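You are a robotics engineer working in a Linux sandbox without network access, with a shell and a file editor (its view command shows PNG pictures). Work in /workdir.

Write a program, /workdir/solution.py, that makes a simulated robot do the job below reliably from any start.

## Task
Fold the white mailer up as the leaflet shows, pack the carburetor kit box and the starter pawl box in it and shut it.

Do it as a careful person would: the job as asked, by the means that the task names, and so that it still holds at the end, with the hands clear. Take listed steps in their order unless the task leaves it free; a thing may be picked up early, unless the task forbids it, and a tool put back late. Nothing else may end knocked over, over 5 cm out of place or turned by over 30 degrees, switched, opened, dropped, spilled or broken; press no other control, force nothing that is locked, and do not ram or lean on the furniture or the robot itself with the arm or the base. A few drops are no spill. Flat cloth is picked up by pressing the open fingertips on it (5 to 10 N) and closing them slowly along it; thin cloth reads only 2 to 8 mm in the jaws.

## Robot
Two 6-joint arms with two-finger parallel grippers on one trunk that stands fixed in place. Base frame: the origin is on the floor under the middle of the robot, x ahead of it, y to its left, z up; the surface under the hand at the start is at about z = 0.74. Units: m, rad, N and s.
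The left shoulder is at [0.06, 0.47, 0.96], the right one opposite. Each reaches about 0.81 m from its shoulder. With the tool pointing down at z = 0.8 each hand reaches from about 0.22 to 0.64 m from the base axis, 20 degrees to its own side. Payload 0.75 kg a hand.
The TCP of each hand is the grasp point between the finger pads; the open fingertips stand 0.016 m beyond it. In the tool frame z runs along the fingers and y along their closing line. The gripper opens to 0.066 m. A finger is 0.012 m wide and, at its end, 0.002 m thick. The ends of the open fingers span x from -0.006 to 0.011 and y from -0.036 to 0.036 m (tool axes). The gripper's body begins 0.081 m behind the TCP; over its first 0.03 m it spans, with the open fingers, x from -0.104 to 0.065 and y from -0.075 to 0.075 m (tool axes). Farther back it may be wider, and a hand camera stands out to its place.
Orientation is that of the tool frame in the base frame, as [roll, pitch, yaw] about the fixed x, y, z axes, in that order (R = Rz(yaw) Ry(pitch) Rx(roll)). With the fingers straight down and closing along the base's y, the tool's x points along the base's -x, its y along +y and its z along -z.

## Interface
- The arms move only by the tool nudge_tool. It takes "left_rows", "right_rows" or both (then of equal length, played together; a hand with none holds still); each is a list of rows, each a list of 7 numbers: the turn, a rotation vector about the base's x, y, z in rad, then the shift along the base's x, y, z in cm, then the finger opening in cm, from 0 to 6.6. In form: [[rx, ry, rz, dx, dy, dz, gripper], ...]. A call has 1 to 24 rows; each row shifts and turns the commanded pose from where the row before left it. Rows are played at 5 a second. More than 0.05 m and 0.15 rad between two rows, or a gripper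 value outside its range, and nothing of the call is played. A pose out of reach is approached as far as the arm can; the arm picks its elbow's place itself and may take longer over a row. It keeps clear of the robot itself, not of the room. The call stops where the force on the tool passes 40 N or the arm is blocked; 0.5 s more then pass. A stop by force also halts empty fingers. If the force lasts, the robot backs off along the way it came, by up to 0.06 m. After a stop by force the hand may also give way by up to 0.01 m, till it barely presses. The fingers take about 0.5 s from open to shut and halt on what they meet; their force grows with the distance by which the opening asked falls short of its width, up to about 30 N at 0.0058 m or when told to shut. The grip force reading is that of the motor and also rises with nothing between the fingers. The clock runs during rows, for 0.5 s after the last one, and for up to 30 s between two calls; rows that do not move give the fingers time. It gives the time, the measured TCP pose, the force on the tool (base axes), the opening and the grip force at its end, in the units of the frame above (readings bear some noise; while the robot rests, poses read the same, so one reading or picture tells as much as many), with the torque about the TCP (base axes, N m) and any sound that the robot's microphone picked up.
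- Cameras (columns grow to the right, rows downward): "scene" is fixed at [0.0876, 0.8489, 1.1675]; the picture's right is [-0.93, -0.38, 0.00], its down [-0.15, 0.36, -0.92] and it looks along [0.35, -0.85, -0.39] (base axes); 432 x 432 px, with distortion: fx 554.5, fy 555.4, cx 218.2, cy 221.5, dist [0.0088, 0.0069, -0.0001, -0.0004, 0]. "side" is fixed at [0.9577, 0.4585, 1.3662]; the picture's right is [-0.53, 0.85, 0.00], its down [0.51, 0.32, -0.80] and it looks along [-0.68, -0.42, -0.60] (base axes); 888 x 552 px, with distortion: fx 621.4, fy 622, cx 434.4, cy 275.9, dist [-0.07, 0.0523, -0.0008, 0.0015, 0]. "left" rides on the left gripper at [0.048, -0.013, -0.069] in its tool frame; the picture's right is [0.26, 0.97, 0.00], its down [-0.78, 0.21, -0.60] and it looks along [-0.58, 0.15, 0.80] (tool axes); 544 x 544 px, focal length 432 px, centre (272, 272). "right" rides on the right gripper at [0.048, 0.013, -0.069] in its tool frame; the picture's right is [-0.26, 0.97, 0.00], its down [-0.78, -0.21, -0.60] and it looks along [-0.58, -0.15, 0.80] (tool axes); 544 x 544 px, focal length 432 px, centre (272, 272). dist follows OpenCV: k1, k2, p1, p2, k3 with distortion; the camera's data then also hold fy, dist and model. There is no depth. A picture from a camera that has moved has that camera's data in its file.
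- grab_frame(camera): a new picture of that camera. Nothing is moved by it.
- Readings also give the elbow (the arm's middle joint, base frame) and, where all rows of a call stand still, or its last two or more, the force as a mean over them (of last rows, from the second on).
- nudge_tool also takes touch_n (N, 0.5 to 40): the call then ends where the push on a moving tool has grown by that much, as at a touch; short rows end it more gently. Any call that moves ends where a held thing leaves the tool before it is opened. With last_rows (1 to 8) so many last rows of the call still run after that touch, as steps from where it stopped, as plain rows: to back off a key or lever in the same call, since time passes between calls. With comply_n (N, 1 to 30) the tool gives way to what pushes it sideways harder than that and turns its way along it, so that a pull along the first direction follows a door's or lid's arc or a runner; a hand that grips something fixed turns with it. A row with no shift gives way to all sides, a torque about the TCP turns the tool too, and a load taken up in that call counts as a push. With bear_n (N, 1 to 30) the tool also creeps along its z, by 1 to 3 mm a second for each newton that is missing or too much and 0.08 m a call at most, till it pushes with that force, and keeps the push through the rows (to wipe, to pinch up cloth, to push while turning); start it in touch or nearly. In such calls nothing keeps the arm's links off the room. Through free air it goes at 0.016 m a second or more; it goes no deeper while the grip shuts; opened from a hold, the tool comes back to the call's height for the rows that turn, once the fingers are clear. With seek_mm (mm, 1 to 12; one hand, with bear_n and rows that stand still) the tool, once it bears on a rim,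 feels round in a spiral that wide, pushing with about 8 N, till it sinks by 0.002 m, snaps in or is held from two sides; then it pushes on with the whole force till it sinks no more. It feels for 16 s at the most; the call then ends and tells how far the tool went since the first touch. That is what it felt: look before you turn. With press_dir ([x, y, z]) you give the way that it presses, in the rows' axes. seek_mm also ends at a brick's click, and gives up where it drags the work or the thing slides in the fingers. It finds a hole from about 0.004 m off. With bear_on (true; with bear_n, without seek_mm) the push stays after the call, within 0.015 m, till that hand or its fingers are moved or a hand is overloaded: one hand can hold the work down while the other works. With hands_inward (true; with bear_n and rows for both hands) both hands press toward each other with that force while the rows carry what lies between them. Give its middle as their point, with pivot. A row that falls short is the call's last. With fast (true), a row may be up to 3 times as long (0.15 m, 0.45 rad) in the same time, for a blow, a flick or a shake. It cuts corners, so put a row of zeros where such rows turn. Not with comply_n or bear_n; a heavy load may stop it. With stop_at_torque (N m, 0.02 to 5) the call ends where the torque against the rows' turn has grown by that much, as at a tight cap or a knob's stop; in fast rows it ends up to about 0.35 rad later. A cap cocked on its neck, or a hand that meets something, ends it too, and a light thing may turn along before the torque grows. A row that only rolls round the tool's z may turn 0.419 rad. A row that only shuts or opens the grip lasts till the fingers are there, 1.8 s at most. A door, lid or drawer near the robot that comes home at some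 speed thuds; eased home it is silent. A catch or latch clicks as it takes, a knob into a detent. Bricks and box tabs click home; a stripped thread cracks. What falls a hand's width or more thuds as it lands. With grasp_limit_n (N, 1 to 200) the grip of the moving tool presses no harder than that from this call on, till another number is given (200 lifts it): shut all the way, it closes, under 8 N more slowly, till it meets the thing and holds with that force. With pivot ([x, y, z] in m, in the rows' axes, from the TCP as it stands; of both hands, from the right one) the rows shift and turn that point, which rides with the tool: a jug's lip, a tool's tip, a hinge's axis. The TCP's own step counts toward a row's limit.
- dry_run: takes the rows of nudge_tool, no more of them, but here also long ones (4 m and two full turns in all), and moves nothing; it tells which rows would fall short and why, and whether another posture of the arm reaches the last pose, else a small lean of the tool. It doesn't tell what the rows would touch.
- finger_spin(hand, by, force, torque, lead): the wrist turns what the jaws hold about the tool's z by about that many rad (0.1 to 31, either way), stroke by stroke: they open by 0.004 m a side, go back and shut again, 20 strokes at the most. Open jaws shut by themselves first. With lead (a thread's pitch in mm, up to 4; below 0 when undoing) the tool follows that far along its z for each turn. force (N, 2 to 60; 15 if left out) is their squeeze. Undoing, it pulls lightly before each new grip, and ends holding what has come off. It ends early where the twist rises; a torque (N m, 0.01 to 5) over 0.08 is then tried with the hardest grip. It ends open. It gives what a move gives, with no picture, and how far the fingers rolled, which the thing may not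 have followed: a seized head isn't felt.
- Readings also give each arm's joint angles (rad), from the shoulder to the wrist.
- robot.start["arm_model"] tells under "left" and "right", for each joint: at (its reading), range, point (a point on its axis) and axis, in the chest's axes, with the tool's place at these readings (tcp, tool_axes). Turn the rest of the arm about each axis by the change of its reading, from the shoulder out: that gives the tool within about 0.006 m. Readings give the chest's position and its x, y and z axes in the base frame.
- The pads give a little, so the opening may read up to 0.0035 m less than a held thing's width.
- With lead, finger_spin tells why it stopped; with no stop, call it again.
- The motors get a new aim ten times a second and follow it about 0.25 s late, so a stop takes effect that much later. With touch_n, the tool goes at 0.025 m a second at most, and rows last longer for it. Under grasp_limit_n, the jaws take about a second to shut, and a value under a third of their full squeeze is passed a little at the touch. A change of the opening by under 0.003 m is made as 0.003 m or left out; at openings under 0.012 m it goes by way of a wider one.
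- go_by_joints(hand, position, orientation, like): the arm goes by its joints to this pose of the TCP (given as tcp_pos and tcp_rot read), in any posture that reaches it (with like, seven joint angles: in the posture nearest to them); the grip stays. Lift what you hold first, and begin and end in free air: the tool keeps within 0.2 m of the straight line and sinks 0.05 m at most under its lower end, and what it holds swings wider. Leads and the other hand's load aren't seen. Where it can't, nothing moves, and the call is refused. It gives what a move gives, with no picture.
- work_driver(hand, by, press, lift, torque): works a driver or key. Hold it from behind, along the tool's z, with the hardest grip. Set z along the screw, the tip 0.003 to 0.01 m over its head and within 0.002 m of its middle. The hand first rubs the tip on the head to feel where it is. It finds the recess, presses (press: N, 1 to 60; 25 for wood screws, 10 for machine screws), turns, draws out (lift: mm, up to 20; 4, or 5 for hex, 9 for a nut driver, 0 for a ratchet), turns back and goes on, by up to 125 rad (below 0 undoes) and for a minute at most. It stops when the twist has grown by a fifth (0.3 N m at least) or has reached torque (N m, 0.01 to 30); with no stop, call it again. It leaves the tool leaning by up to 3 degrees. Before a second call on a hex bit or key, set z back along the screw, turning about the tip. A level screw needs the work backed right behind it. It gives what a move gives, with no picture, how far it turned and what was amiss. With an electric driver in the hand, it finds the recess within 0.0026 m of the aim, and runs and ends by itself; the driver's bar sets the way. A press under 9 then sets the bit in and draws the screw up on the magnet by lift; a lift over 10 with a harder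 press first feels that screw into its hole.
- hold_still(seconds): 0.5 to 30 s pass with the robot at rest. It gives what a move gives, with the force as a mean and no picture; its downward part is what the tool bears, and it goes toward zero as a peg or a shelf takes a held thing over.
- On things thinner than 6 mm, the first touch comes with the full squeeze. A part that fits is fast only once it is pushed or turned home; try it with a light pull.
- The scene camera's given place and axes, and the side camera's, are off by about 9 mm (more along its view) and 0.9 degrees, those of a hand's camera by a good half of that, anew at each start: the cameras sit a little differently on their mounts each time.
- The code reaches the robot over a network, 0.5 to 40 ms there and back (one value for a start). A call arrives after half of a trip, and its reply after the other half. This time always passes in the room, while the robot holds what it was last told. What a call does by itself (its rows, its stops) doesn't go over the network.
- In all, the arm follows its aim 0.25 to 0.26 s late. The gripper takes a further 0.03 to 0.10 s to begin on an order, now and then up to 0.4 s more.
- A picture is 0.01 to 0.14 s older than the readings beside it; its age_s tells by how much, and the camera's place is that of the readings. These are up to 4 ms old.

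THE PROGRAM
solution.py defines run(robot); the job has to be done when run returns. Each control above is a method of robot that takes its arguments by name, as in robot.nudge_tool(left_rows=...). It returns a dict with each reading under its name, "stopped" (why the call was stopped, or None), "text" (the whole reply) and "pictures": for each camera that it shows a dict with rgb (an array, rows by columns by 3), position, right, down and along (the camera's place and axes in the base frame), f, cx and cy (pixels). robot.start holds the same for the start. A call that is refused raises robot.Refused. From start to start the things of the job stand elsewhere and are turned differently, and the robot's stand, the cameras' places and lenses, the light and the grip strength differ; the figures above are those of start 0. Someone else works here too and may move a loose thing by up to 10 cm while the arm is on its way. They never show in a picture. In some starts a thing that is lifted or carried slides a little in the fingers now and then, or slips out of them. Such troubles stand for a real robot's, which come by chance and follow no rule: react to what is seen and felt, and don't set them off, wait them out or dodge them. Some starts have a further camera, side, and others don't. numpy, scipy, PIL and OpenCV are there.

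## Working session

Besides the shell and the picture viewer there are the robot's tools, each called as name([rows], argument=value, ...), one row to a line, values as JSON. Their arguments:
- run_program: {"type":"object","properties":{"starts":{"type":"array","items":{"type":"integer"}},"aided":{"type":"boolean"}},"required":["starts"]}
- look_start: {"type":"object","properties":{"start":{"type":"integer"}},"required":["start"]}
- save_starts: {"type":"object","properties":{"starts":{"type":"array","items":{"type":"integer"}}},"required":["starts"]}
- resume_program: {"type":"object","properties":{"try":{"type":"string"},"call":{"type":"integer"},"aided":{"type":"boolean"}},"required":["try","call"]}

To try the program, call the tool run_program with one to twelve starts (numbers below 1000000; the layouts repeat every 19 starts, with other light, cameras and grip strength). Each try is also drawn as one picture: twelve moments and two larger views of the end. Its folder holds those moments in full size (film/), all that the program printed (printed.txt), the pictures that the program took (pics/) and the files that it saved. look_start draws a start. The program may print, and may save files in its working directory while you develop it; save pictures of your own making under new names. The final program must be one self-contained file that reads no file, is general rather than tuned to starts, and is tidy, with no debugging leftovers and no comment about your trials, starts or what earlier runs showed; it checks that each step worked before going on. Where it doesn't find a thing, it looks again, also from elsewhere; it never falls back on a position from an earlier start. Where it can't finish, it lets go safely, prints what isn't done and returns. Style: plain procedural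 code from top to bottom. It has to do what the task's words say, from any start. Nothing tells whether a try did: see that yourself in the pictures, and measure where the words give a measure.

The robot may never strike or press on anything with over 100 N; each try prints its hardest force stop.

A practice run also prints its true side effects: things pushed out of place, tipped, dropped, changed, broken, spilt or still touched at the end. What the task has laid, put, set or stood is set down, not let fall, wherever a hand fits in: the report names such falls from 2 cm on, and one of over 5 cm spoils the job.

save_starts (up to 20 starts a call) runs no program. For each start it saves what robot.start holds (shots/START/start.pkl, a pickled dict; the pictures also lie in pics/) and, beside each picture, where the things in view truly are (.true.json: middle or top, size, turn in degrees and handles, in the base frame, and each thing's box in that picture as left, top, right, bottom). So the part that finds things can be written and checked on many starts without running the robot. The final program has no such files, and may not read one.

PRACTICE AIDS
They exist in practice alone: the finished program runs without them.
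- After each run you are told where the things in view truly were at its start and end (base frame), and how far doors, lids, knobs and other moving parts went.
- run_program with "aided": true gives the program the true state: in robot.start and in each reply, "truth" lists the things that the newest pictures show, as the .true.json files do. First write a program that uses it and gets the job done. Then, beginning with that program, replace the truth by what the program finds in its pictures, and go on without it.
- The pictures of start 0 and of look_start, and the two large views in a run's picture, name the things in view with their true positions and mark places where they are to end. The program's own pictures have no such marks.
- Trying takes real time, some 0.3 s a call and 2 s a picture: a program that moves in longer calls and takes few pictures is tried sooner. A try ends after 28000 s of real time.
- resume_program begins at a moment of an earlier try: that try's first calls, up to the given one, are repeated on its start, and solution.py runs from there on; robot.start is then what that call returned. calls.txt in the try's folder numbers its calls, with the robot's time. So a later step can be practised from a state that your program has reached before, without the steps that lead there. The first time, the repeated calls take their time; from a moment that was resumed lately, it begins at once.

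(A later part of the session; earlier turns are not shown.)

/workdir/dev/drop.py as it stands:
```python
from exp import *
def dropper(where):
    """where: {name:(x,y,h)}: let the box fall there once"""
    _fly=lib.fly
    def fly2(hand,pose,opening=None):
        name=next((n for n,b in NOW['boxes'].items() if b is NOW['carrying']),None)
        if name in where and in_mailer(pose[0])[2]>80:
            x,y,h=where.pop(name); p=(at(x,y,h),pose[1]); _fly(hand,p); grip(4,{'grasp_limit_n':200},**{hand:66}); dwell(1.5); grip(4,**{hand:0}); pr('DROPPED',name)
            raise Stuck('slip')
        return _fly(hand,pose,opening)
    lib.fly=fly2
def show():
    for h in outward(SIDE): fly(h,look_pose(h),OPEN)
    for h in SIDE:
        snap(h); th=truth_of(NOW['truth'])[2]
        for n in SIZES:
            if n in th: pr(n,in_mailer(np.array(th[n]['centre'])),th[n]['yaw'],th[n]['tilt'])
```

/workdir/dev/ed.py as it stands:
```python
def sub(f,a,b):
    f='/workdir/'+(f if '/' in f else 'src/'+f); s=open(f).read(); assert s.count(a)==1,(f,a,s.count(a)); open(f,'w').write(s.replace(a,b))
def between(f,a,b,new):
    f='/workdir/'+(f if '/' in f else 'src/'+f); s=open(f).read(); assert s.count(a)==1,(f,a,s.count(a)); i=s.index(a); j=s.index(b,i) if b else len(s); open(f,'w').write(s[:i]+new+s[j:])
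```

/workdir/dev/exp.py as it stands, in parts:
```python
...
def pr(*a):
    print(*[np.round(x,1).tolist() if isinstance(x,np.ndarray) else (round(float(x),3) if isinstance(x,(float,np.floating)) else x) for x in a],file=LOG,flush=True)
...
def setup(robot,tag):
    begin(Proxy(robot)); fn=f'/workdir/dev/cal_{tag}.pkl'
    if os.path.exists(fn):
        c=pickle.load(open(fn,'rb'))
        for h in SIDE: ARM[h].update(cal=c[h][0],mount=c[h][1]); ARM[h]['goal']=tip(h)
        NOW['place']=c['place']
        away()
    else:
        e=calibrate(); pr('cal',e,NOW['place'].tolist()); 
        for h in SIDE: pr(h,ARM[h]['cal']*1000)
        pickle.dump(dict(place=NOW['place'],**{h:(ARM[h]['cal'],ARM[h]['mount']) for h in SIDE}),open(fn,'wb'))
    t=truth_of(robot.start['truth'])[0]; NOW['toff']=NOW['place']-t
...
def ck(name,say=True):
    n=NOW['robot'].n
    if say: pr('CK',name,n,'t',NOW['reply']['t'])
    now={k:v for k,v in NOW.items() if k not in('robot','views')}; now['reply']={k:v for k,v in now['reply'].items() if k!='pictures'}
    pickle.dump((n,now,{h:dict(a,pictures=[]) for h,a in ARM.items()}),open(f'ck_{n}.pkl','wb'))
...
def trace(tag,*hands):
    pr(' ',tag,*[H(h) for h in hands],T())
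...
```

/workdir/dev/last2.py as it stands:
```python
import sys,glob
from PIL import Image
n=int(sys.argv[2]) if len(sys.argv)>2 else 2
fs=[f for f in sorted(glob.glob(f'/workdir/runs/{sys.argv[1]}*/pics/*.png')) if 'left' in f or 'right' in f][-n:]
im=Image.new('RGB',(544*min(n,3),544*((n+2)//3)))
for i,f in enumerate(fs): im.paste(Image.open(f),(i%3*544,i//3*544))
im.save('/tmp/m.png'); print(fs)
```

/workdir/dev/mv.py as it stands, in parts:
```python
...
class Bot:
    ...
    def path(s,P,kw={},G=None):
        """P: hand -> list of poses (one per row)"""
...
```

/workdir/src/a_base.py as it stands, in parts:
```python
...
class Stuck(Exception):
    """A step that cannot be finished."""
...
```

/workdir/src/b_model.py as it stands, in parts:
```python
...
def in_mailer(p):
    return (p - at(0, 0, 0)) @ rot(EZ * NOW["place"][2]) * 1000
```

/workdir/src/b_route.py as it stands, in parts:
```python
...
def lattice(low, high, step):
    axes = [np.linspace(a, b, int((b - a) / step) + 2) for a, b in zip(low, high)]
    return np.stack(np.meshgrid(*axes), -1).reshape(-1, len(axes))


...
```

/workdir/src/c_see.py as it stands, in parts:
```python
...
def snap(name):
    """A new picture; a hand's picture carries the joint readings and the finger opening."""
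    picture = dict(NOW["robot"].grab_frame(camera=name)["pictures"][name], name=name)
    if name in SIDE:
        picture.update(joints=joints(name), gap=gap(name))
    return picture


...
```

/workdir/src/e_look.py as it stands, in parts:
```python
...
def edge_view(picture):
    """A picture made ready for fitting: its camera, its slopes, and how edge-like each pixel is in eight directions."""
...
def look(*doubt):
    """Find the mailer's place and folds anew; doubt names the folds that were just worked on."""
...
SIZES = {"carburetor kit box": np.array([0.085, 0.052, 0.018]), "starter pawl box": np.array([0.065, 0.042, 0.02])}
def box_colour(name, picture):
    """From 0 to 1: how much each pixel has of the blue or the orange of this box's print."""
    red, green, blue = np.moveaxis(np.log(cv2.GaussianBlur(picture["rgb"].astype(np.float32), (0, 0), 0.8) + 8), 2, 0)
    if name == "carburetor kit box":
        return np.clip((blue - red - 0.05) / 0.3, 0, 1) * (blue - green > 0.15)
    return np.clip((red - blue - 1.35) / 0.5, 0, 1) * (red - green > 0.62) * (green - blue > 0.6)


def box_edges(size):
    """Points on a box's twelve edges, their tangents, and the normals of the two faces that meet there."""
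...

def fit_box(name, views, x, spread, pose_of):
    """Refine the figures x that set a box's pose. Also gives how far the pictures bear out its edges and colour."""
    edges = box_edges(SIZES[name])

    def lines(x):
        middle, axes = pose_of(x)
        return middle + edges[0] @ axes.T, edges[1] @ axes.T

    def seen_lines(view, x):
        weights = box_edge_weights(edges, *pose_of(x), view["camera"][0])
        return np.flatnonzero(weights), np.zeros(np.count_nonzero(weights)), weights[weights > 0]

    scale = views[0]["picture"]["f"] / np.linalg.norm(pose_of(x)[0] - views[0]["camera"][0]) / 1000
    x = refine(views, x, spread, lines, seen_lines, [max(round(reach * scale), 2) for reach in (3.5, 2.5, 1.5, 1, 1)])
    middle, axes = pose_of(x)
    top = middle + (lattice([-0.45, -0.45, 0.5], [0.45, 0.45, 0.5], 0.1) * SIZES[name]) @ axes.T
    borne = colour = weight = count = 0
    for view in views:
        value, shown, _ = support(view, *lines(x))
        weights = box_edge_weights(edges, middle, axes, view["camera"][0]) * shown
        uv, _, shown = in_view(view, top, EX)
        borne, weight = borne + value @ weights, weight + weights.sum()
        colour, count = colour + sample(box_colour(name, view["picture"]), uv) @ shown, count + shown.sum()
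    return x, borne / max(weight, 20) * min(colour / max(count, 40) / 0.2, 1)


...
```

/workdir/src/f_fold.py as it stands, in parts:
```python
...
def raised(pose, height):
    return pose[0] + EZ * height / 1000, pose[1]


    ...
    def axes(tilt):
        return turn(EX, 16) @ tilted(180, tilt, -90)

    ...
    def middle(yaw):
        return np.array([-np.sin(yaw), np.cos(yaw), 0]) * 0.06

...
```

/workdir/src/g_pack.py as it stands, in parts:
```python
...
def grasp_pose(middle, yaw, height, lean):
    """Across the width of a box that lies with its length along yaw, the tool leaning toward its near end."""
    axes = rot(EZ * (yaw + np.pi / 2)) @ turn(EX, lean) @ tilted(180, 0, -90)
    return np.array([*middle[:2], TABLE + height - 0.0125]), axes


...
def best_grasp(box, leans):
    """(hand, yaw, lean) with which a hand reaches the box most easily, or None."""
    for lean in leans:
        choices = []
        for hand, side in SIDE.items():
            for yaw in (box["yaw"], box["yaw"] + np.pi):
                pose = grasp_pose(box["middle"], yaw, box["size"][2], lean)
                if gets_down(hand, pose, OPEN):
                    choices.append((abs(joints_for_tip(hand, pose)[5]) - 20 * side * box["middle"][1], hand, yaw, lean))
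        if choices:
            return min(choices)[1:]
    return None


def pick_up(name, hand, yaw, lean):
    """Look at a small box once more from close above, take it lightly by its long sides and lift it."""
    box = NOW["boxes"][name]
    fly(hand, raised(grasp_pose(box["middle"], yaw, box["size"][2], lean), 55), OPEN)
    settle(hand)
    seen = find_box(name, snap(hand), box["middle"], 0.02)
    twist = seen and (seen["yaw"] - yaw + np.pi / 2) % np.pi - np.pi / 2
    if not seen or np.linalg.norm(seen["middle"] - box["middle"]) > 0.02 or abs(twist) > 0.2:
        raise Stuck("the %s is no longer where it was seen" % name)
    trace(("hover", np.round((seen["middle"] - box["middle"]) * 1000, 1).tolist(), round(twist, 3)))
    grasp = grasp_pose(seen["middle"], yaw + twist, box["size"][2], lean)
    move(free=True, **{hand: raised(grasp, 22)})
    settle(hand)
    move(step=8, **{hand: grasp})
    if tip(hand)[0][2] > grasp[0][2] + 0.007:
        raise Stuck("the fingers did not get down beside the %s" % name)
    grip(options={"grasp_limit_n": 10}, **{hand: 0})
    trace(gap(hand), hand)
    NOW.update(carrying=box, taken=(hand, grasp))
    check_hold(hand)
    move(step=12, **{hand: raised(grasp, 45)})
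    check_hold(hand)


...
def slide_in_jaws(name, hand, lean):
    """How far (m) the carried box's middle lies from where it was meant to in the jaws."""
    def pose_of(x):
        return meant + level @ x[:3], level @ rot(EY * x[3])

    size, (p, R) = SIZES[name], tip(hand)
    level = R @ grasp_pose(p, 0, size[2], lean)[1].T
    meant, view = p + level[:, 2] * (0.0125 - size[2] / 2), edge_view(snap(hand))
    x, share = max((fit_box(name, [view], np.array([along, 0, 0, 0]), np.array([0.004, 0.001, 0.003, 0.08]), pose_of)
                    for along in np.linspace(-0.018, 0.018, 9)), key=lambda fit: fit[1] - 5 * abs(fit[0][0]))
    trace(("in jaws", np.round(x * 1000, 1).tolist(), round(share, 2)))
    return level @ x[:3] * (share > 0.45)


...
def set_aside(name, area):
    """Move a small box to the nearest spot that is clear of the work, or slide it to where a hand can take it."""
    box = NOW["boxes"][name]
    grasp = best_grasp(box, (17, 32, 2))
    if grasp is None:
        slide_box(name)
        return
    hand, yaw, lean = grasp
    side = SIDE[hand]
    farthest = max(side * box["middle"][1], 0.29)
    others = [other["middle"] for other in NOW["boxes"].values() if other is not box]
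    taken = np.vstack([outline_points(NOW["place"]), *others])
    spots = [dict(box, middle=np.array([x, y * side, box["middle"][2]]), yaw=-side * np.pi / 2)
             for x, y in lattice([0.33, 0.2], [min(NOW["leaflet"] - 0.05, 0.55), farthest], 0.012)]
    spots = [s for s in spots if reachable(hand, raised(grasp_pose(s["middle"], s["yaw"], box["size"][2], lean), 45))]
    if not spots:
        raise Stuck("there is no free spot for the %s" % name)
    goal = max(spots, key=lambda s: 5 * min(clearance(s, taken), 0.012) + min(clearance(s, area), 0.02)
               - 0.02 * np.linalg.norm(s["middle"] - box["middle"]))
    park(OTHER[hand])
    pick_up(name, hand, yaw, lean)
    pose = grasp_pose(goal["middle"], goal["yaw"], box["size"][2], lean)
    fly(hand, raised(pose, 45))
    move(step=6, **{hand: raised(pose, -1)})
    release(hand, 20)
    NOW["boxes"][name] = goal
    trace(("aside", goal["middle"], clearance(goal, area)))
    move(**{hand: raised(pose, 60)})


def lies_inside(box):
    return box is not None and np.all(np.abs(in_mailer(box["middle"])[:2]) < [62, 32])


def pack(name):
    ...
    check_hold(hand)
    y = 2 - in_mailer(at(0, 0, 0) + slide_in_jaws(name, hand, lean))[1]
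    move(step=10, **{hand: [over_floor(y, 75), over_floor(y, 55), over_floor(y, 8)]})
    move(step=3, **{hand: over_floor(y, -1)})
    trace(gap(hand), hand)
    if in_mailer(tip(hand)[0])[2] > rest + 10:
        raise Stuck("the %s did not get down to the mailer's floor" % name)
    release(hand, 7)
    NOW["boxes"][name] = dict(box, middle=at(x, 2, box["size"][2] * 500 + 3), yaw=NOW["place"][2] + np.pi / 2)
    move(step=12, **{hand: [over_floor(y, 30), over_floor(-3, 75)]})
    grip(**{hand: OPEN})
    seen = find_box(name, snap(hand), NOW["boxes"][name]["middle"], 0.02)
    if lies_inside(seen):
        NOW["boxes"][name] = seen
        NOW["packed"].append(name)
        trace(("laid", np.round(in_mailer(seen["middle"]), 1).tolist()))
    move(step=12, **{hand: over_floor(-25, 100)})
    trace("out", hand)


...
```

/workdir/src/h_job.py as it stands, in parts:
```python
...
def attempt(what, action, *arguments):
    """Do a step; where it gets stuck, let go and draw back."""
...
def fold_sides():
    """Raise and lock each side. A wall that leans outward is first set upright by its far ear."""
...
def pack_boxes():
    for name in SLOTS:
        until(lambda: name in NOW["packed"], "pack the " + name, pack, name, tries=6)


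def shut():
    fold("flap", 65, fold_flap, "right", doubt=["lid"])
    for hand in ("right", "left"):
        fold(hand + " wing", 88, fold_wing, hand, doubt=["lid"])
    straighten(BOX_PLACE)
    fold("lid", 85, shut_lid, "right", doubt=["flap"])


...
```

View /tmp/m.png

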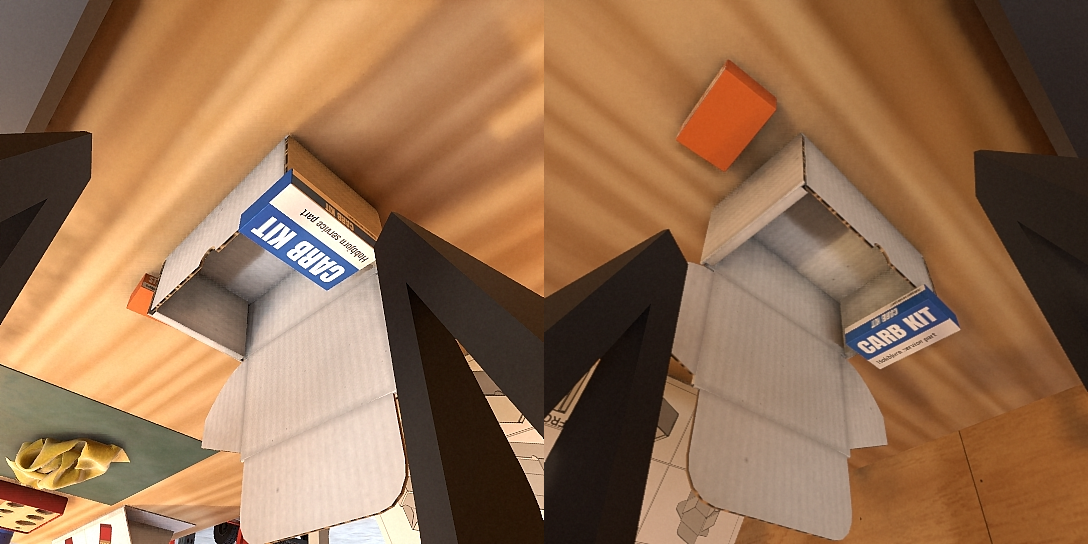

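```bash
cd /workdir; ls runs | tail -4; diff -rq src bak/src_065; grep -h -B3 "left the tool" runs/059*/log.txt runs/06[0-7]*/log.txt | cut -c1-130 | grep -B3 STOPPED | head -60; grep -n "def find_box" -A34 src/e_look.py; grep -n "def look_for_box" -A22 src/e_look.py; sed -n 1,14p src/g_pack.py
```

```text
065_start110
066_start108
067_start110
068_start19
Files src/b_route.py and bak/src_065/b_route.py differ
Files src/g_pack.py and bak/src_065/g_pack.py differ
  66 l:(-69,2,76.5) e(3,1,3) F[-5,-3,4] RO=90 RI=88 LT=68 LI=10 RFE=90 RBE=89 RT=92 LO=90 LFE=99 LBE=99 |d -2 2 1 0 t0
  66 l:(-67,2,58.5) e(3,0,2) F[-5,-3,2] RO=90 LT=87 RI=88 LI=10 RFE=90 RBE=89 LO=91 LFE=99 RT=92 LBE=99 front=90 |d -1 2 1 0 t0
  61 l:(-67,4,42.4) e(4,2,5) F[-5,-4,3] RO=90 LI=20 LT=96 RI=88 LO=91 RFE=90 LFE=99 RBE=90 LBE=101 RT=92 front=90 back=89 |d -1 2 
STOPPED stopped in row 3 (left hand): the held thing left the tool; the commanded pose is now the measured o
--
  27 r:(12,37,157.4) e(-1,3,16) F[-3,7,4] LT=92 flap=115 LW=99 LO=90 LI=88 lid=7 LFE=89 RW=99 front=90 RT=91 back=90 RBE=90 |d 0 -
  26 r:(11,12,148.2) e(-5,-1,18) F[-2,5,6] LT=92 flap=115 LW=99 LO=90 lid=22 LI=88 LFE=89 RW=99 front=90 RT=91 back=90 RI=88 |d 0 
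  26 r:(10,-4,136.4) e(-9,-4,13) F[-8,3,3] LT=92 LW=99 flap=115 lid=34 LO=90 LI=88 LFE=89 RW=99 RT=91 front=90 back=90 RI=88 |d 0 
STOPPED stopped in row 4 (right hand): the held thing left the tool; the commanded pose is now the measured 
--
  26 r:(11,12,149.8) e(-6,-0,19) F[-1,2,7] LT=94 LW=99 flap=115 LO=90 LI=85 lid=23 LFE=89 RW=99 front=90 RT=94 back=90 RI=85 |d 0 
  26 r:(10,-4,138.1) e(-9,-5,16) F[3,-4,2] LT=94 LW=99 flap=115 LO=90 LI=85 lid=35 LFE=89 RW=99 RT=94 front=90 back=90 RI=85 |d 0 
  26 r:(9,-16,122.1) e(-11,-7,10) F[9,-9,6] LT=94 LW=99 flap=115 lid=47 LO=90 LI=85 LFE=89 RW=99 RT=94 front=90 back=90 RI=85 |d 0
STOPPED stopped in row 3 (right hand): the held thing left the tool; the commanded pose is now the measured 
--
  ('box', 'star', np.float64(0.84))  |d 0 0 1 -0 t0
  ('hover', [0.0, -0.7, -0.4], np.float64(0.016))  |d 0 0 1 -0 t0
  41.0 r:(-224,191,4.2) e(1,2,-3) F[3,12,2]  |d 0 0 1 -0 t0
STOPPED stopped in row 22 (right hand): the held thing left the tool; the commanded pose is now the measured
--
  27 r:(12,35,157.2) e(-2,2,16) F[-3,7,5] LT=92 flap=115 LW=99 LO=90 LI=87 lid=7 LFE=90 LBE=90 RW=99 front=90 RT=91 back=90 |d 1 0
  26 r:(11,10,148.2) e(-6,-1,18) F[-4,2,5] LT=92 flap=115 LW=99 LO=90 lid=22 LI=87 LFE=90 LBE=90 RW=99 RT=91 front=90 back=91 |d 1
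  26 r:(10,-5,137.8) e(-10,-5,16) F[2,-4,6] LT=92 LW=99 flap=115 LO=90 LI=87 lid=35 LFE=90 LBE=90 RW=99 RT=91 front=90 back=90 |d 
STOPPED stopped in row 1 (right hand): the held thing left the tool; the commanded pose is now the measured 
--
  ('STEP', 'fold the lid') RW=99 LW=99 flap=77 RT=81 LT=85 LFE=90 RFE=90 LO=90 RO=90 RI=98 LI=95 |d 0 -1 1 -0 t0
  33 r:(11,42,161.0) e(-2,1,8) F[-6,10,-1] LT=85 flap=96 LW=99 LI=94 LO=90 lid=3.8 LFE=90 LBE=90 RW=99 front=90 back=90 RT=81 |d 0
  27 r:(11,36,158.0) e(-3,3,17) F[-3,7,5] LT=85 flap=115 LW=99 LI=94 LO=90 lid=7 LFE=90 LBE=90 RW=99 front=90 back=90 RT=81 |d 0 -
STOPPED stopped in row 5 (right hand): the held thing left the tool; the commanded pose is now the measured 
--
  26 r:(10,-5,136.6) e(-9,-5,14) F[1,-2,2] LT=94 LW=99 flap=113 LO=90 LI=85 lid=36 LFE=89 LBE=89 RW=99 RT=84 front=90 back=90 |d -
  26 r:(11,-18,118.4) e(-10,-9,7) F[4,-5,3] LT=94 LW=99 flap=115 lid=50 LO=90 LI=85 LFE=89 LBE=89 RW=99 RT=84 front=90 RI=95 |d -1
  26 r:(11,-25,104.7) e(-9,-9,5) F[-3,-1,4] LT=94 LW=99 flap=115 lid=60 LO=90 LI=85 LFE=89 LBE=89 RW=99 front=90 RT=84 RFE=90 |d -
STOPPED stopped in row 3 (right hand): the held thing left the tool; the commanded pose is now the measured 
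--
  ('box', 'star', np.float64(0.8)) RO=90 RT=90 RI=89 LT=85 LO=90 LFE=90 LI=95 |d -2 -1 1 1 t0
  ('hover', [0.9, 0.3, -0.9], np.float64(-0.01)) RO=90 RT=90 RI=89 LT=85 LO=90 LFE=90 LI=95 |d -2 -1 1 1 t0
  41.0 r:(394,-35,7.6) e(-1,0,0) F[1,-3,0] RO=90 RT=90 RI=89 LT=85 LO=90 LFE=90 LI=95 |d -2 -1 1 1 t0
STOPPED stopped in row 5 (right hand): the held thing left the tool; the commanded pose is now the measured 
--
  ('STEP', 'fold the lid') RW=99 LW=99 RT=85 flap=75 LT=80 RFE=90 LFE=90 RO=90 RI=95 LO=90 LI=99 |d 0 0 1 0 t0
  33 r:(11,42,160.0) e(-2,0,7) F[-6,8,0] LT=80 flap=98 LW=99 LI=99 LO=90 lid=4.3 LFE=90 LBE=90 RW=99 front=90 back=90 RT=85 |d 0 0
  27 r:(11,34,156.2) e(-3,-0,15) F[-3,5,6] LT=80 flap=115 LW=99 LI=99 LO=90 lid=9 LFE=90 LBE=90 RW=99 front=90 RT=85 back=90 |d 0 
STOPPED stopped in row 5 (right hand): the held thing left the tool; the commanded pose is now the measured 
--
  ('STEP', 'fold the lid') LW=99 RW=99 LT=88 flap=77 RT=81 LFE=90 RFE=90 LO=90 LI=91 RO=90 RI=98 |d 1 -1 1 0 t0
  33 r:(12,43,161.2) e(-1,1,8) F[-5,9,0] LT=88 flap=97 LO=90 LI=91 LW=99 LFE=89 RW=99 front=90 back=90 RT=81 RBE=90 |d 1 -1 2 0 t0
  27 r:(12,38,158.1) e(-1,4,17) F[-2,7,5] LT=88 flap=115 LW=99 LO=90 LI=91 lid=6 LFE=89 RW=99 front=90 RT=81 back=90 RBE=90 |d 1 -
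STOPPED stopped in row 5 (right hand): the held thing left the tool; the commanded pose is now the measured 
--
  ('STEP', 'fold the lid') LW=99 RW=99 flap=78 LT=94 RT=90 LFE=90 RFE=90 LO=90 LI=86 RO=90 RI=90 |d -0 0 1 -0 t0
  33 r:(12,44,159.3) e(-1,2,6) F[-5,8,0] LT=94 flap=102 LO=90 LI=86 LW=99 LFE=90 RW=99 front=90 back=90 RT=90 RI=90 |d -0 0 1 -0 t
  27 r:(12,39,158.5) e(-1,5,18) F[-1,5,6] LT=94 flap=115 LW=99 LO=90 LI=86 LFE=90 lid=6 RW=99 front=90 RT=90 back=90 RI=90 |d -0 0
STOPPED stopped in row 5 (right hand): the held thing left the tool; the commanded pose is now the measured 
--
GBJ right None
  26 r:(8,11,146.7) e(-8,-1,17) F[8,-10,9] LT=94 flap=115 LW=99 lid=25 LO=90 LI=86 LFE=90 RW=99 RT=90 front=90 back=89 RI=90 |d -0
  26 r:(7,-4,135.7) e(-12,-4,14) F[3,-4,3] LT=94 LW=99 flap=115 lid=36 LO=90 LI=86 LFE=90 RW=99 RT=90 front=90 back=89 RI=90 |d -0
STOPPED stopped in row 1 (right hand): the held thing left the tool; the commanded pose is now the measured 
--
318:def find_box(name, picture, near=None, reach=0.03):
319-    """A box that lies flat, in a hand's picture, anywhere on the table or near a point. None if it is not seen."""
320-    view, size = edge_view(picture), SIZES[name]
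321-    colour, top = box_colour(name, picture) * (view["hidden"] == 0), TABLE + size[2]
322-    printed = np.maximum(colour, np.clip((paleness(picture["rgb"]) + 0.62) / 0.15, 0, 1))
323-    low, high = ([0.16, -0.62], [0.75, 0.56]) if near is None else (near[:2] - reach, near[:2] + reach)
324-    spots = np.pad(lattice(low, high, 0.008), ((0, 0), (0, 1))) + EZ * top
325-    patch = lattice([-0.016, -0.016, 0], [0.016, 0.016, 0], 0.006)
326-    uv = project(spots[:, None] + patch, view["camera"], picture)
327-    amount = (sample(colour, uv) * inside(uv, picture)).mean(1)
328-    edges, face, found = box_edges(size), lattice([-0.43, -0.42, 0], [0.43, 0.42, 0], 0.12) * size, []
329-    while amount.max() > 0.12 and len(found) < 3:
330-        seed = spots[amount.argmax()]
331-        amount[np.linalg.norm(spots - seed, axis=1) < 0.06] = 0
332-        places, choices = seed + np.pad(lattice([-0.033] * 2, [0.033] * 2, 0.003), ((0, 0), (0, 1))), []
333-        for yaw in np.radians(np.arange(0, 180, 5.0)):
334-            axes = rot(EZ * yaw)
335-            weights = box_edge_weights(edges, seed, axes, view["camera"][0])
336-            value, shown, _ = support(view, places[:, None] + (edges[0] - EZ * size / 2) @ axes.T, edges[1] @ axes.T, 1)
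337-            uv, _, on_face = in_view(view, places[:, None] + face @ axes.T, EX)
338-            score = ((value - 0.3) * shown) @ weights / weights.sum() + ((sample(printed, uv) - 0.6) * on_face).mean(1)
339-            score += np.minimum((sample(colour, uv) * on_face).mean(1), 0.45)
340-            choices.append((score.max(), *places[score.argmax(), :2], yaw, top - size[2] / 2 + 0.001))
341-        found.append(fit_box(name, [view], np.array(max(choices)[1:]), np.array([0.005, 0.005, 0.08, 0.001]),
342-                             lambda x: (x[[0, 1, 3]], rot(EZ * x[2]))))
343-    x, share = max(found, key=lambda fit: fit[1], default=(None, 0))
344-    trace(("box", name[:4], round(share, 2)))
345-    return dict(middle=x[[0, 1, 3]], yaw=x[2], size=size) if share > 0.4 else None
346-
347-
348-def picture_of(hand, target, distance):
349-    """A picture of a spot on the table from any pose that is free, or None."""
350-    for tilt in (-12, 5, -30):
351-        for veer in (0, -45, 45, -90, 90, -135, 135):
352-            pose = view_pose(hand, target, tilted(heading(hand, target) + veer * SIDE[hand], tilt), distance)
359:def look_for_box(name):
360-    """Find a small box: where it was last seen, or else by looking over the table, one half after the other."""
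361-    side = -np.sign(SLOTS[name])
362-    spots = [(x, y * way) for way in (side, -side)
363-             for x, y in ((0.38, 0.33), (0.48, 0.2), (0.33, 0.14), (0.36, 0.47), (0.52, 0.38))]
364-    box = NOW["boxes"].get(name)
365-    for x, y in ([box["middle"][:2]] if box else []) + spots:
366-        hand = "left" if y > 0 else "right"
367-        park(OTHER[hand])
368-        picture = picture_of(hand, np.array([x, y, TABLE]), 0.34)
369-        box = picture and find_box(name, picture)
370-        if box:
371-            picture = picture_of(hand, box["middle"], 0.25)
372-            box = NOW["boxes"][name] = picture and find_box(name, picture, box["middle"]) or box
373-            return box
374-    raise Stuck("the %s was not found" % name)


# ---------------------------------------------------------------- packing

SLOTS = {"carburetor kit box": -27, "starter pawl box": 33}  # where each lies along the floor, mm


def grasp_pose(middle, yaw, height, lean):
    """Across the width of a box that lies with its length along yaw, the tool leaning toward its near end."""
    axes = rot(EZ * (yaw + np.pi / 2)) @ turn(EX, lean) @ tilted(180, 0, -90)
    return np.array([*middle[:2], TABLE + height - 0.0125]), axes


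def gets_down(hand, pose, opening):
```

```bash
cd /workdir; cp -r src bak/src_068; cat > /tmp/ed1.py <<'E'
import sys; sys.path.insert(0,'/workdir/dev')
from ed import *
f='e_look.py'
sub(f,'''def fit_box(name, views, x, spread, pose_of):''','''def fit_box(name, size, views, x, spread, pose_of):''')
sub(f,'edges = box_edges(SIZES[name])','edges = box_edges(size)')
sub(f,'0.5], 0.1) * SIZES[name]) @ axes.T','0.5], 0.1) * size) @ axes.T')
sub(f,'''def find_box(name, picture, near=None, reach=0.03):
    """A box that lies flat, in a hand's picture, anywhere on the table or near a point. None if it is not seen."""
    view, size = edge_view(picture), SIZES[name]
    colour, top = box_colour(name, picture) * (view["hidden"] == 0), TABLE + size[2]
''','''def find_level_box(name, size, base, picture, near=None, reach=0.03):
    """A box of this length, width and height that rests by base above the table, anywhere or near a point.

    None if the hand's picture does not show it.
    """
    view = edge_view(picture)
    colour, top = box_colour(name, picture) * (view["hidden"] == 0), TABLE + base + size[2]
''')
sub(f,'''    patch = lattice([-0.016, -0.016, 0], [0.016, 0.016, 0], 0.006)
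''','''    patch = lattice([-0.016, -0.016, 0], [0.016, 0.016, 0], 0.006)
''')
sub(f,'''        found.append(fit_box(name, [view], np.array(max(choices)[1:]), np.array([0.005, 0.005, 0.08, 0.001]),
''','''        found.append(fit_box(name, size, [view], np.array(max(choices)[1:]), np.array([0.005, 0.005, 0.08, 0.001]),
''')
sub(f,'''    trace(("box", name[:4], round(share, 2)))
    return dict(middle=x[[0, 1, 3]], yaw=x[2], size=size) if share > 0.4 else None
''','''    trace(("box", name[:4], size[2], base, round(share, 2)))
    return dict(middle=x[[0, 1, 3]], yaw=x[2], size=size, base=base, share=share) if share > 0.4 else None


def find_box(name, picture, near=None):
    """A box that lies flat on the table or, as after a slip, on its long side or on the mailer's rim. Or None."""
    flat, on_side = SIZES[name], SIZES[name][[0, 2, 1]]
    box = find_level_box(name, flat, 0, picture, near)
    if box and box["share"] > 0.7:
        return box
    tipped, high = find_level_box(name, on_side, 0, picture, near), find_level_box(name, flat, 0.07, picture, near)
    if high and np.any(np.abs(in_mailer(high["middle"])[:2]) > [100, 65]):
        high = None
    return max(filter(None, (box, tipped, high)), key=lambda fit: fit["share"] + 0.1 * (fit is box), default=None)
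''')
f='g_pack.py'
sub(f,'''def grasp_pose(middle, yaw, height, lean):''','''def grasp_pose(box, yaw, lean):''')
sub(f,'np.array([*middle[:2], TABLE + height - 0.0125]), axes','np.array([*box["middle"][:2], TABLE + box["base"] + box["size"][2] - 0.0125]), axes')
sub(f,'pose = grasp_pose(box["middle"], yaw, box["size"][2], lean)','pose = grasp_pose(box, yaw, lean)')
sub(f,'raised(grasp_pose(box["middle"], yaw, box["size"][2], lean), 55)','raised(grasp_pose(box, yaw, lean), 55)')
sub(f,'seen = find_box(name, snap(hand), box["middle"], 0.02)','seen = find_level_box(name, box["size"], box["base"], snap(hand), box["middle"], 0.02)')
sub(f,'grasp_pose(seen["middle"], yaw + twist, box["size"][2], lean)','grasp_pose(seen, yaw + twist, lean)')
sub(f,'''    size, (p, R) = SIZES[name], tip(hand)
    level = R @ grasp_pose(p, 0, size[2], lean)[1].T
''','''    size, (p, R) = NOW["carrying"]["size"], tip(hand)
    level = R @ grasp_pose(NOW["carrying"], 0, lean)[1].T
''')
sub(f,'''    x, share = max((fit_box(name, [view], np.array([along, 0, 0, 0]), np.array([0.004, 0.001, 0.003, 0.08]), pose_of)
''','''    spread = np.array([0.004, 0.001, 0.003, 0.08])
    x, share = max((fit_box(name, size, [view], np.array([along, 0, 0, 0]), spread, pose_of)
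''')
sub(f,'''dict(box, middle=np.array([x, y * side, box["middle"][2]]), yaw=-side * np.pi / 2)''','''dict(box, middle=np.array([x, y * side, TABLE + box["size"][2] / 2]), yaw=-side * np.pi / 2, base=0)''')
sub(f,'grasp_pose(s["middle"], s["yaw"], box["size"][2], lean)','grasp_pose(s, s["yaw"], lean)')
sub(f,'grasp_pose(goal["middle"], goal["yaw"], box["size"][2], lean)','grasp_pose(goal, goal["yaw"], lean)')
sub(f,'return box is not None and np.all(','return box is not None and box["base"] == 0 and np.all(')
sub(f,'''    NOW["boxes"][name] = dict(box, middle=at(x, 2, box["size"][2] * 500 + 3), yaw=NOW["place"][2] + np.pi / 2)
''','''    NOW["boxes"][name] = dict(box, middle=at(x, 2, box["size"][2] * 500 + 3), yaw=NOW["place"][2] + np.pi / 2, base=0)
''')
sub(f,'seen = find_box(name, snap(hand), NOW["boxes"][name]["middle"], 0.02)','seen = find_level_box(name, box["size"], 0, snap(hand), NOW["boxes"][name]["middle"], 0.02)')
E
python /tmp/ed1.py; grep -n "grasp_pose(\|find_box(\|fit_box(" src/*.py | cut -c1-170
cat >> dev/exp.py <<'E'
_resume=resume
def resume(robot,run,n):
    _resume(robot,run,n)
    for b in NOW['boxes'].values(): b.setdefault('base',0)
E
grep -n "CK\|^70[0-9]" runs/068*/calls.txt | tail -3
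cat > solution.py <<'E'
import sys
sys.path.insert(0,'/workdir/dev')
from drop import *
def run(robot):
    resume(robot,'068_start19',703)
    try:
        lib.look(); pack_boxes(); show()
    except Stuck as e: pr('FAILED',str(e))
E
```

```text
src/e_look.py:292:def fit_box(name, size, views, x, spread, pose_of):
src/e_look.py:344:        found.append(fit_box(name, size, [view], np.array(max(choices)[1:]), np.array([0.005, 0.005, 0.08, 0.001]),
src/e_look.py:351:def find_box(name, picture, near=None):
src/e_look.py:384:        box = picture and find_box(name, picture)
src/e_look.py:387:            box = NOW["boxes"][name] = picture and find_box(name, picture, box["middle"]) or box
src/g_pack.py:8:def grasp_pose(box, yaw, lean):
src/g_pack.py:29:                pose = grasp_pose(box, yaw, lean)
src/g_pack.py:40:    fly(hand, raised(grasp_pose(box, yaw, lean), 55), OPEN)
src/g_pack.py:47:    grasp = grasp_pose(seen, yaw + twist, lean)
src/g_pack.py:87:    level = R @ grasp_pose(NOW["carrying"], 0, lean)[1].T
src/g_pack.py:90:    x, share = max((fit_box(name, size, [view], np.array([along, 0, 0, 0]), spread, pose_of)
src/g_pack.py:150:    spots = [s for s in spots if reachable(hand, raised(grasp_pose(s, s["yaw"], lean), 45))]
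src/g_pack.py:157:    pose = grasp_pose(goal, goal["yaw"], lean)
701:701 1268.3 s nudge_tool
702:702 1268.3 s grab_frame
703:703 1268.4 s grab_frame
```

resume_program(try="068_start19", call=703, aided=true)

```text
start 19: the program ran to its end; ended at 1413 s after 87 calls; force stops 0; side effects: none; picture: runs/069_start19/film.png
truly, at the start (base frame, m): white mailer middle [0.302, 0.092, 0.741], turned -75.0 degrees; carburetor kit box middle [0.374, 0.375, 0.749], turned 40.0 degrees; white mailer inside top [0.306, 0.093, 0.743], turned -75.0 degrees; starter pawl box middle [0.335, -0.19, 0.75], turned -77.0 degrees; white mailer left back ear middle [0.356, 0.219, 0.741], turned to 0.0 degrees (shut 90.0, open 0.0); white mailer left inner wall middle [0.25, 0.283, 0.741], turned to -0.0 degrees (shut 90.0, open 0.0); white mailer left wall top middle [0.26, 0.248, 0.741], turned to -0.0 degrees (shut 90.0, open 0.0); white mailer left lid wing middle [0.439, 0.236, 0.741], turned to 0.0 degrees (shut 90.0, open 0.0); white mailer right front ear middle [0.249, -0.034, 0.741], turned to -0.0 degrees (shut 90.0, open 0.0); white mailer left outer wall middle [0.27, 0.211, 0.741], turned to -0.0 degrees (shut 90.0, open 0.0); white mailer right outer wall middle [0.335, -0.026, 0.741], turned to -0.0 degrees (shut 90.0, open 0.0); white mailer right wall top middle [0.345, -0.063, 0.741], turned to -0.0 degrees (shut 90.0, open 0.0); white mailer right inner wall middle [0.354, -0.098, 0.741], turned to -0.0 degrees (shut 90.0, open 0.0); white mailer front wall middle [0.22, 0.07, 0.741], turned to 0.0 degrees (shut 90.0, open 0.0); white mailer right back ear middle [0.412, 0.011, 0.741], turned to 0.0 degrees (shut 90.0, open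 0.0); white mailer back wall middle [0.386, 0.115, 0.741], turned to -0.0 degrees (shut 90.0, open 0.0)
truly, at the end (base frame, m): white mailer middle [0.367, 0.002, 0.741], turned -90.0 degrees; carburetor kit box middle [0.371, 0.028, 0.752], turned 180.0 degrees; white mailer inside top [0.371, 0.002, 0.743], turned -90.0 degrees; starter pawl box middle [0.369, -0.032, 0.753], turned -180.0 degrees; white mailer right lid wing middle [0.42, -0.1, 0.86], turned to 0.4 degrees (shut 90.0, open 0.0); white mailer left lid wing middle [0.419, 0.104, 0.86], turned to 0.0 degrees (shut 90.0, open 0.0); white mailer left wall top middle [0.367, 0.087, 0.81], turned to 92.7 degrees (shut 90.0, open 0.0); white mailer right wall top middle [0.368, -0.084, 0.81], turned to 91.3 degrees (shut 90.0, open 0.0); white mailer tuck flap middle [0.421, 0.002, 0.941], turned to -0.0 degrees (shut 90.0, open 0.0); white mailer left front ear middle [0.338, 0.086, 0.774], turned to 89.5 degrees (shut 90.0, open 0.0); white mailer right front ear middle [0.339, -0.084, 0.774], turned to 89.5 degrees (shut 90.0, open 0.0); white mailer left outer wall middle [0.367, 0.09, 0.776], turned to 89.6 degrees (shut 90.0, open 0.0); white mailer left inner wall middle [0.367, 0.083, 0.777], turned to 86.7 degrees (shut 90.0, open 0.0); white mailer right outer wall middle [0.368, -0.087, 0.776], turned to 89.6 degrees (shut 90.0, open 0.0); white mailer right inner wall middle [0.368, -0.08, 0.777], turned to 88.1 degrees (shut 90.0, open 0.0); white mailer lid middle [0.42, 0.002, 0.86], turned to -0.2 degrees (shut 90.0, open 0.0)
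truly, parts that move: white mailer left back ear turns from 90 (shut) to 0 (open) degrees: 0 at the start, 0 to 89.5 on the way, 89.5 at the end; white mailer left inner wall turns from 90 (shut) to 0 (open) degrees: -0 at the start, -0 to 86.7 on the way, 86.7 at the end; white mailer left wall top turns from 90 (shut) to 0 (open) degrees: -0 at the start, -0 to 92.7 on the way, 92.7 at the end; white mailer left lid wing turns from 90 (shut) to 0 (open) degrees: 0 at the start, 0 to 0 on the way, 0 at the end; white mailer right front ear turns from 90 (shut) to 0 (open) degrees: -0 at the start, -0 to 89.5 on the way, 89.5 at the end; white mailer left outer wall turns from 90 (shut) to 0 (open) degrees: -0 at the start, -0 to 89.6 on the way, 89.6 at the end; white mailer right outer wall turns from 90 (shut) to 0 (open) degrees: -0 at the start, -0 to 89.6 on the way, 89.6 at the end; white mailer right wall top turns from 90 (shut) to 0 (open) degrees: -0 at the start, -0 to 91.3 on the way, 91.3 at the end
```

```bash
cd /workdir; sed 's/np.float64//g; s/ [A-Z]*=[0-9].*//' runs/069*/log.txt | cut -c1-120 | head -90
```

```text
  ('fit', 0.025, (0.62)) 
LOOK 709 [362, 2, -90] moved [0, 0, 0] front=90 back=90
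  ('STEP', 'pack the carburetor kit box') 
  ('box', 'carb', (0.018), 0, (0.6)) 
  ('box', 'carb', (0.052), 0, (0.42)) 
  ('box', 'carb', (0.018), 0.07, (0.75)) 
  ('box', 'carb', (0.018), 0, (0.51)) 
  ('box', 'carb', (0.052), 0, (0.39)) 
  ('box', 'carb', (0.018), 0.07, (0.77)) 
BOX carb [346.4, 76.6, 819.2] -0.316
  ('box', 'carb', (0.018), 0.07, (0.8)) 
  ('hover', [-1.3, 1.7, -0.3], (0.011)) 
  50.6 l:(-78,-17,73.1) e(-2,-1,-2) F[-2,-1,2] 
  ('in jaws', [0.7, -0.1, 0.9, -1.1], (0.8)) 
  50.6 l:(-27,3,7.1) e(-0,0,-1) F[2,1,1] 
  ('box', 'carb', (0.018), 0, (0.84)) 
  ('laid', [-27.3, 3.2, 10.1]) 
  out l:(-26,-27,109.8) e(1,-2,0) F[7,4,-2] 
  ('fit', 0.025, (0.65)) 
LOOK 737 [363, 3, -90] moved [0, 1, 0] front=90 back=90
  ('STEP', 'pack the starter pawl box') 
  ('box', 'star', (0.02), 0, (0.71)) 
  ('box', 'star', (0.02), 0, (0.71)) 
BOX star [330.9, -141.8, 750.3] 6.91
  slid r:(195,-5,19.6) e(-3,0,4) F[-4,4,-2]
  ('fit', 0.025, (0.65))
LOOK 757 [363, 3, -90] moved [0, 0, 0] front=90 back=90
  ('STEP', 'pack the starter pawl box')
  ('box', 'star', (0.02), 0, (0.75))
  ('box', 'star', (0.02), 0, (0.75))
BOX star [359.1, -189.4, 750.3] 7.264
  ('box', 'star', (0.02), 0, (0.72))
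  ('hover', [0.3, -0.2, -0.5], (-0.004))
  40.7 r:(193,-5,6.4) e(0,-1,-1) F[-1,-1,2]
  ('in jaws', [0.7, 0.2, -0.9, -29.0], (0.8))
  40.7 r:(34,2,10.6) e(1,-1,0) F[2,0,2]
  ('box', 'star', (0.02), 0, (0.83))
  ('laid', [34.7, 1.1, 10.8])
  out r:(33,-25,115.8) e(-0,-0,4) F[-8,5,-2]
  ('fit', 0.025, (0.66))
LOOK 786 [363, 3, -89] moved [0, 0, 0] front=90 back=90
carburetor kit box [-25.0, 8.5, 12.0] 180.0 0
starter pawl box [35.0, 5.7, 13.0] -180.0 180
carburetor kit box [-25.0, 8.5, 12.0] 180.0 0
starter pawl box [35.0, 5.7, 13.0] -180.0 180
```

```bash
cd /workdir; cat > solution.py <<'E'
import sys
sys.path.insert(0,'/workdir/dev')
from drop import *
def run(robot):
    resume(robot,'062_start19',655)
    dropper({'carburetor kit box':(-62,-8,110),'starter pawl box':(33,-30,110)})
    attempt('pack',pack,'carburetor kit box'); show(); ck('a')
    try:
        lib.look(); pack_boxes(); show(); ck('b'); shut(); pr('DONE')
    except Stuck as e: pr('FAILED',str(e)); show()
E
```

```text
(no output)
```

resume_program(try="062_start19", call=655, aided=true)

```text
start 19: the program ran to its end; ended at 1548 s after 201 calls; force stops 0; side effects: parcel carb was dropped, not set down; parcel pawls was dropped, not set down; carburetor kit box was let fall 10 cm into its place; starter pawl box was let fall 8 cm into its place; picture: runs/070_start19/film.png
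truly, at the start (base frame, m): white mailer middle [0.302, 0.092, 0.741], turned -75.0 degrees; carburetor kit box middle [0.374, 0.375, 0.749], turned 40.0 degrees; white mailer inside top [0.306, 0.093, 0.743], turned -75.0 degrees; starter pawl box middle [0.335, -0.19, 0.75], turned -77.0 degrees; white mailer left back ear middle [0.356, 0.219, 0.741], turned to 0.0 degrees (shut 90.0, open 0.0); white mailer left inner wall middle [0.25, 0.283, 0.741], turned to -0.0 degrees (shut 90.0, open 0.0); white mailer left wall top middle [0.26, 0.248, 0.741], turned to -0.0 degrees (shut 90.0, open 0.0); white mailer left lid wing middle [0.439, 0.236, 0.741], turned to 0.0 degrees (shut 90.0, open 0.0); white mailer right front ear middle [0.249, -0.034, 0.741], turned to -0.0 degrees (shut 90.0, open 0.0); white mailer left outer wall middle [0.27, 0.211, 0.741], turned to -0.0 degrees (shut 90.0, open 0.0); white mailer right outer wall middle [0.335, -0.026, 0.741], turned to -0.0 degrees (shut 90.0, open 0.0); white mailer right wall top middle [0.345, -0.063, 0.741], turned to -0.0 degrees (shut 90.0, open 0.0); white mailer right inner wall middle [0.354, -0.098, 0.741], turned to -0.0 degrees (shut 90.0, open 0.0); white mailer front wall middle [0.22, 0.07, 0.741], turned to 0.0 degrees (shut 90.0, open 0.0); white mailer right back ear middle [0.412, 0.011, 0.741], turned to 0.0 degrees (shut 90.0, open 0.0); white mailer back wall middle [0.386, 0.115, 0.741], turned to -0.0 degrees (shut 90.0, open 0.0)
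truly, at the end (base frame, m): white mailer right wall top middle [0.355, -0.082, 0.81], turned to 90.6 degrees (shut 90.0, open 0.0); white mailer left wall top middle [0.357, 0.089, 0.81], turned to 92.2 degrees (shut 90.0, open 0.0); white mailer right front ear middle [0.326, -0.081, 0.775], turned to 89.5 degrees (shut 90.0, open 0.0); white mailer left front ear middle [0.327, 0.089, 0.775], turned to 89.5 degrees (shut 90.0, open 0.0); white mailer right lid wing middle [0.357, -0.07, 0.783], turned to 98.7 degrees (shut 90.0, open 0.0); white mailer right outer wall middle [0.355, -0.085, 0.776], turned to 89.6 degrees (shut 90.0, open 0.0); white mailer left outer wall middle [0.357, 0.092, 0.776], turned to 89.6 degrees (shut 90.0, open 0.0); white mailer left lid wing middle [0.358, 0.077, 0.783], turned to 98.7 degrees (shut 90.0, open 0.0); white mailer right inner wall middle [0.355, -0.078, 0.777], turned to 88.8 degrees (shut 90.0, open 0.0); white mailer left inner wall middle [0.356, 0.085, 0.777], turned to 87.2 degrees (shut 90.0, open 0.0); white mailer lid middle [0.356, 0.004, 0.808], turned to 91.3 degrees (shut 90.0, open 0.0); white mailer front wall middle [0.304, 0.004, 0.776], turned to 89.3 degrees (shut 90.0, open 0.0); white mailer tuck flap middle [0.307, 0.004, 0.775], turned to 88.3 degrees (shut 90.0, open 0.0); white mailer back wall middle [0.407, 0.003, 0.776], turned to 91.1 degrees (shut 90.0, open 0.0)
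truly, parts that move: white mailer left back ear turns from 90 (shut) to 0 (open) degrees: 0 at the start, 0 to 90.1 on the way, 89.5 at the end; white mailer left inner wall turns from 90 (shut) to 0 (open) degrees: -0 at the start, -0 to 87.3 on the way, 87.2 at the end; white mailer left wall top turns from 90 (shut) to 0 (open) degrees: -0 at the start, -0 to 92.7 on the way, 92.2 at the end; white mailer left lid wing turns from 90 (shut) to 0 (open) degrees: 0 at the start, 0 to 172 on the way, 98.7 at the end; white mailer right front ear turns from 90 (shut) to 0 (open) degrees: -0 at the start, -0 to 89.5 on the way, 89.5 at the end; white mailer left outer wall turns from 90 (shut) to 0 (open) degrees: -0 at the start, -0 to 90.4 on the way, 89.6 at the end; white mailer right outer wall turns from 90 (shut) to 0 (open) degrees: -0 at the start, -0 to 89.6 on the way, 89.6 at the end; white mailer right wall top turns from 90 (shut) to 0 (open) degrees: -0 at the start, -0 to 91.3 on the way, 90.6 at the end
While trying to pack: slip.
While trying to pack the starter pawl box: slip.
```

```bash
cd /workdir; sed 's/np.float64//g; s/ [A-Z]*=[0-9].*//' runs/070*/log.txt | grep -v "^  [0-9-]\|GBJ\|'fit'" | cut -c1-120 | head -90; python dev/last2.py 070
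```

```text
  ('STEP', 'pack')
  ('box', 'carb', (0.018), 0, (0.88))
  ('box', 'carb', (0.018), 0, (0.88))
BOX carb [445.9, 375.8, 749.1] 90.053
  ('box', 'carb', (0.018), 0, (0.83))
  ('hover', [-1.7, 0.2, -0.1], (0.0))
DROPPED carburetor kit box
  ('STUCK', 'slip')
carburetor kit box [-20.7, 0.4, 12.0] -176.0 180
starter pawl box [251.7, 167.7, 10.0] -86.0 0
carburetor kit box [-20.7, 0.4, 12.0] -176.0 180
starter pawl box [251.7, 167.7, 10.0] -86.0 0
CK a 680 t 1225.9
LOOK 686 [362, 3, -90] moved [-1, 0, 0] front=90 back=90
  ('STEP', 'pack the carburetor kit box')
  ('box', 'carb', (0.018), 0, (0.62))
  ('box', 'carb', (0.052), 0, (0.38))
  ('box', 'carb', (0.018), 0.07, (0.52))
  ('box', 'carb', (0.018), 0, (0.46))
  ('box', 'carb', (0.052), 0, (0.35))
  ('box', 'carb', (0.018), 0.07, (0.34))
BOX carb [378.2, 24.8, 749.8] 6.185
LOOK 697 [362, 2, -90] moved [0, 0, 0] front=90 back=90
  ('STEP', 'pack the starter pawl box')
  ('box', 'star', (0.02), 0, (0.74))
  ('box', 'star', (0.02), 0, (0.72))
BOX star [529.0, -245.5, 750.2] 94.632
  ('box', 'star', (0.02), 0, (0.76))
  ('hover', [-0.6, 0.3, -0.5], (-0.008))
DROPPED starter pawl box
  ('STUCK', 'slip')
LOOK 726 [362, 3, -90] moved [0, 0, 0] front=90 back=90
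  ('STEP', 'pack the starter pawl box')
  ('box', 'star', (0.02), 0, (0.35))
  ('box', 'star', (0.042), 0, (0.52))
  ('box', 'star', (0.02), 0.07, (0.37))
  ('box', 'star', (0.02), 0, (0.41))
  ('box', 'star', (0.042), 0, (0.44))
  ('box', 'star', (0.02), 0.07, (0.35))
BOX star [372.2, -24.3, 751.0] 4.539
LOOK 737 [362, 2, -90] moved [0, 0, 0] front=90 back=90
carburetor kit box [-20.5, 1.1, 12.0] -176.0 180
starter pawl box [34.4, -18.2, 35.0] 44.0 90
carburetor kit box [-20.5, 1.1, 12.0] -176.0 180
starter pawl box [34.4, -18.2, 35.0] 44.0 90
CK b 741 t 1328.6
  ('STEP', 'fold the flap')
  out r:(125,11,180.1) e(-0,-0,2) F[-2,4,-4]
LOOK 768 [362, 5, -89] moved [0, 2, 1] front=90 back=89 flap=78
  ('STEP', 'fold the right wing') RW=-7 flap=79
   TIGHT left ['hold_down:48'] 7
  pinch r:(44,53,120.8) e(3,3,-1) F[6,-7,3]
  out r:(150,30,141.0) e(-0,-0,2) F[-2,4,-5]
LOOK 797 [361, 8, -89] moved [-1, 3, 0] front=90 back=90 flap=79
  ('STEP', 'fold the left wing')
  pinch l:(-45,55,122.1) e(-3,4,0) F[-8,-6,5]
  out l:(-150,31,142.0) e(1,0,1) F[2,4,-5]
LOOK 825 [360, 11, -89] moved [-1, 3, 0] front=90 back=90 flap=80
  ('STEP', 'fold the lid')
  out r:(12,-60,154.1) e(2,-0,1) F[0,1,-4]
LOOK 856 [352, 5, -90] moved [-8, -6, -1] front=89 back=92 lid=91 flap=85
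DONE
['/workdir/runs/070_start19/pics/913_left.png', '/workdir/runs/070_start19/pics/914_right.png']
```

```bash
cd /workdir; cat > solution.py <<'E'
import sys
sys.path.insert(0,'/workdir/dev')
from drop import *
_move=lib.move; cnt={'right':0,'left':0,'pack':0}
def mv(step=15.0,grips=None,**k):
    if step==2.5 and grips:
        h=next(iter(grips)); cnt[h]+=1
        if h=='right' and cnt[h]==1: raise Stuck('injected')
        if h=='left' and cnt[h]<=4: return True
    if step==3 and NOW['carrying']:
        cnt['pack']+=1
        if cnt['pack']==1: raise Stuck('injected')
    return _move(step,grips,**k)
lib.move=mv
def run(robot):
    resume(robot,'062_start19',547)
    try:
        fold_sides(); pack_boxes(); show(); shut(); pr('DONE')
    except Stuck as e: pr('FAILED',str(e)); show()
E
```

```text
(no output)
```

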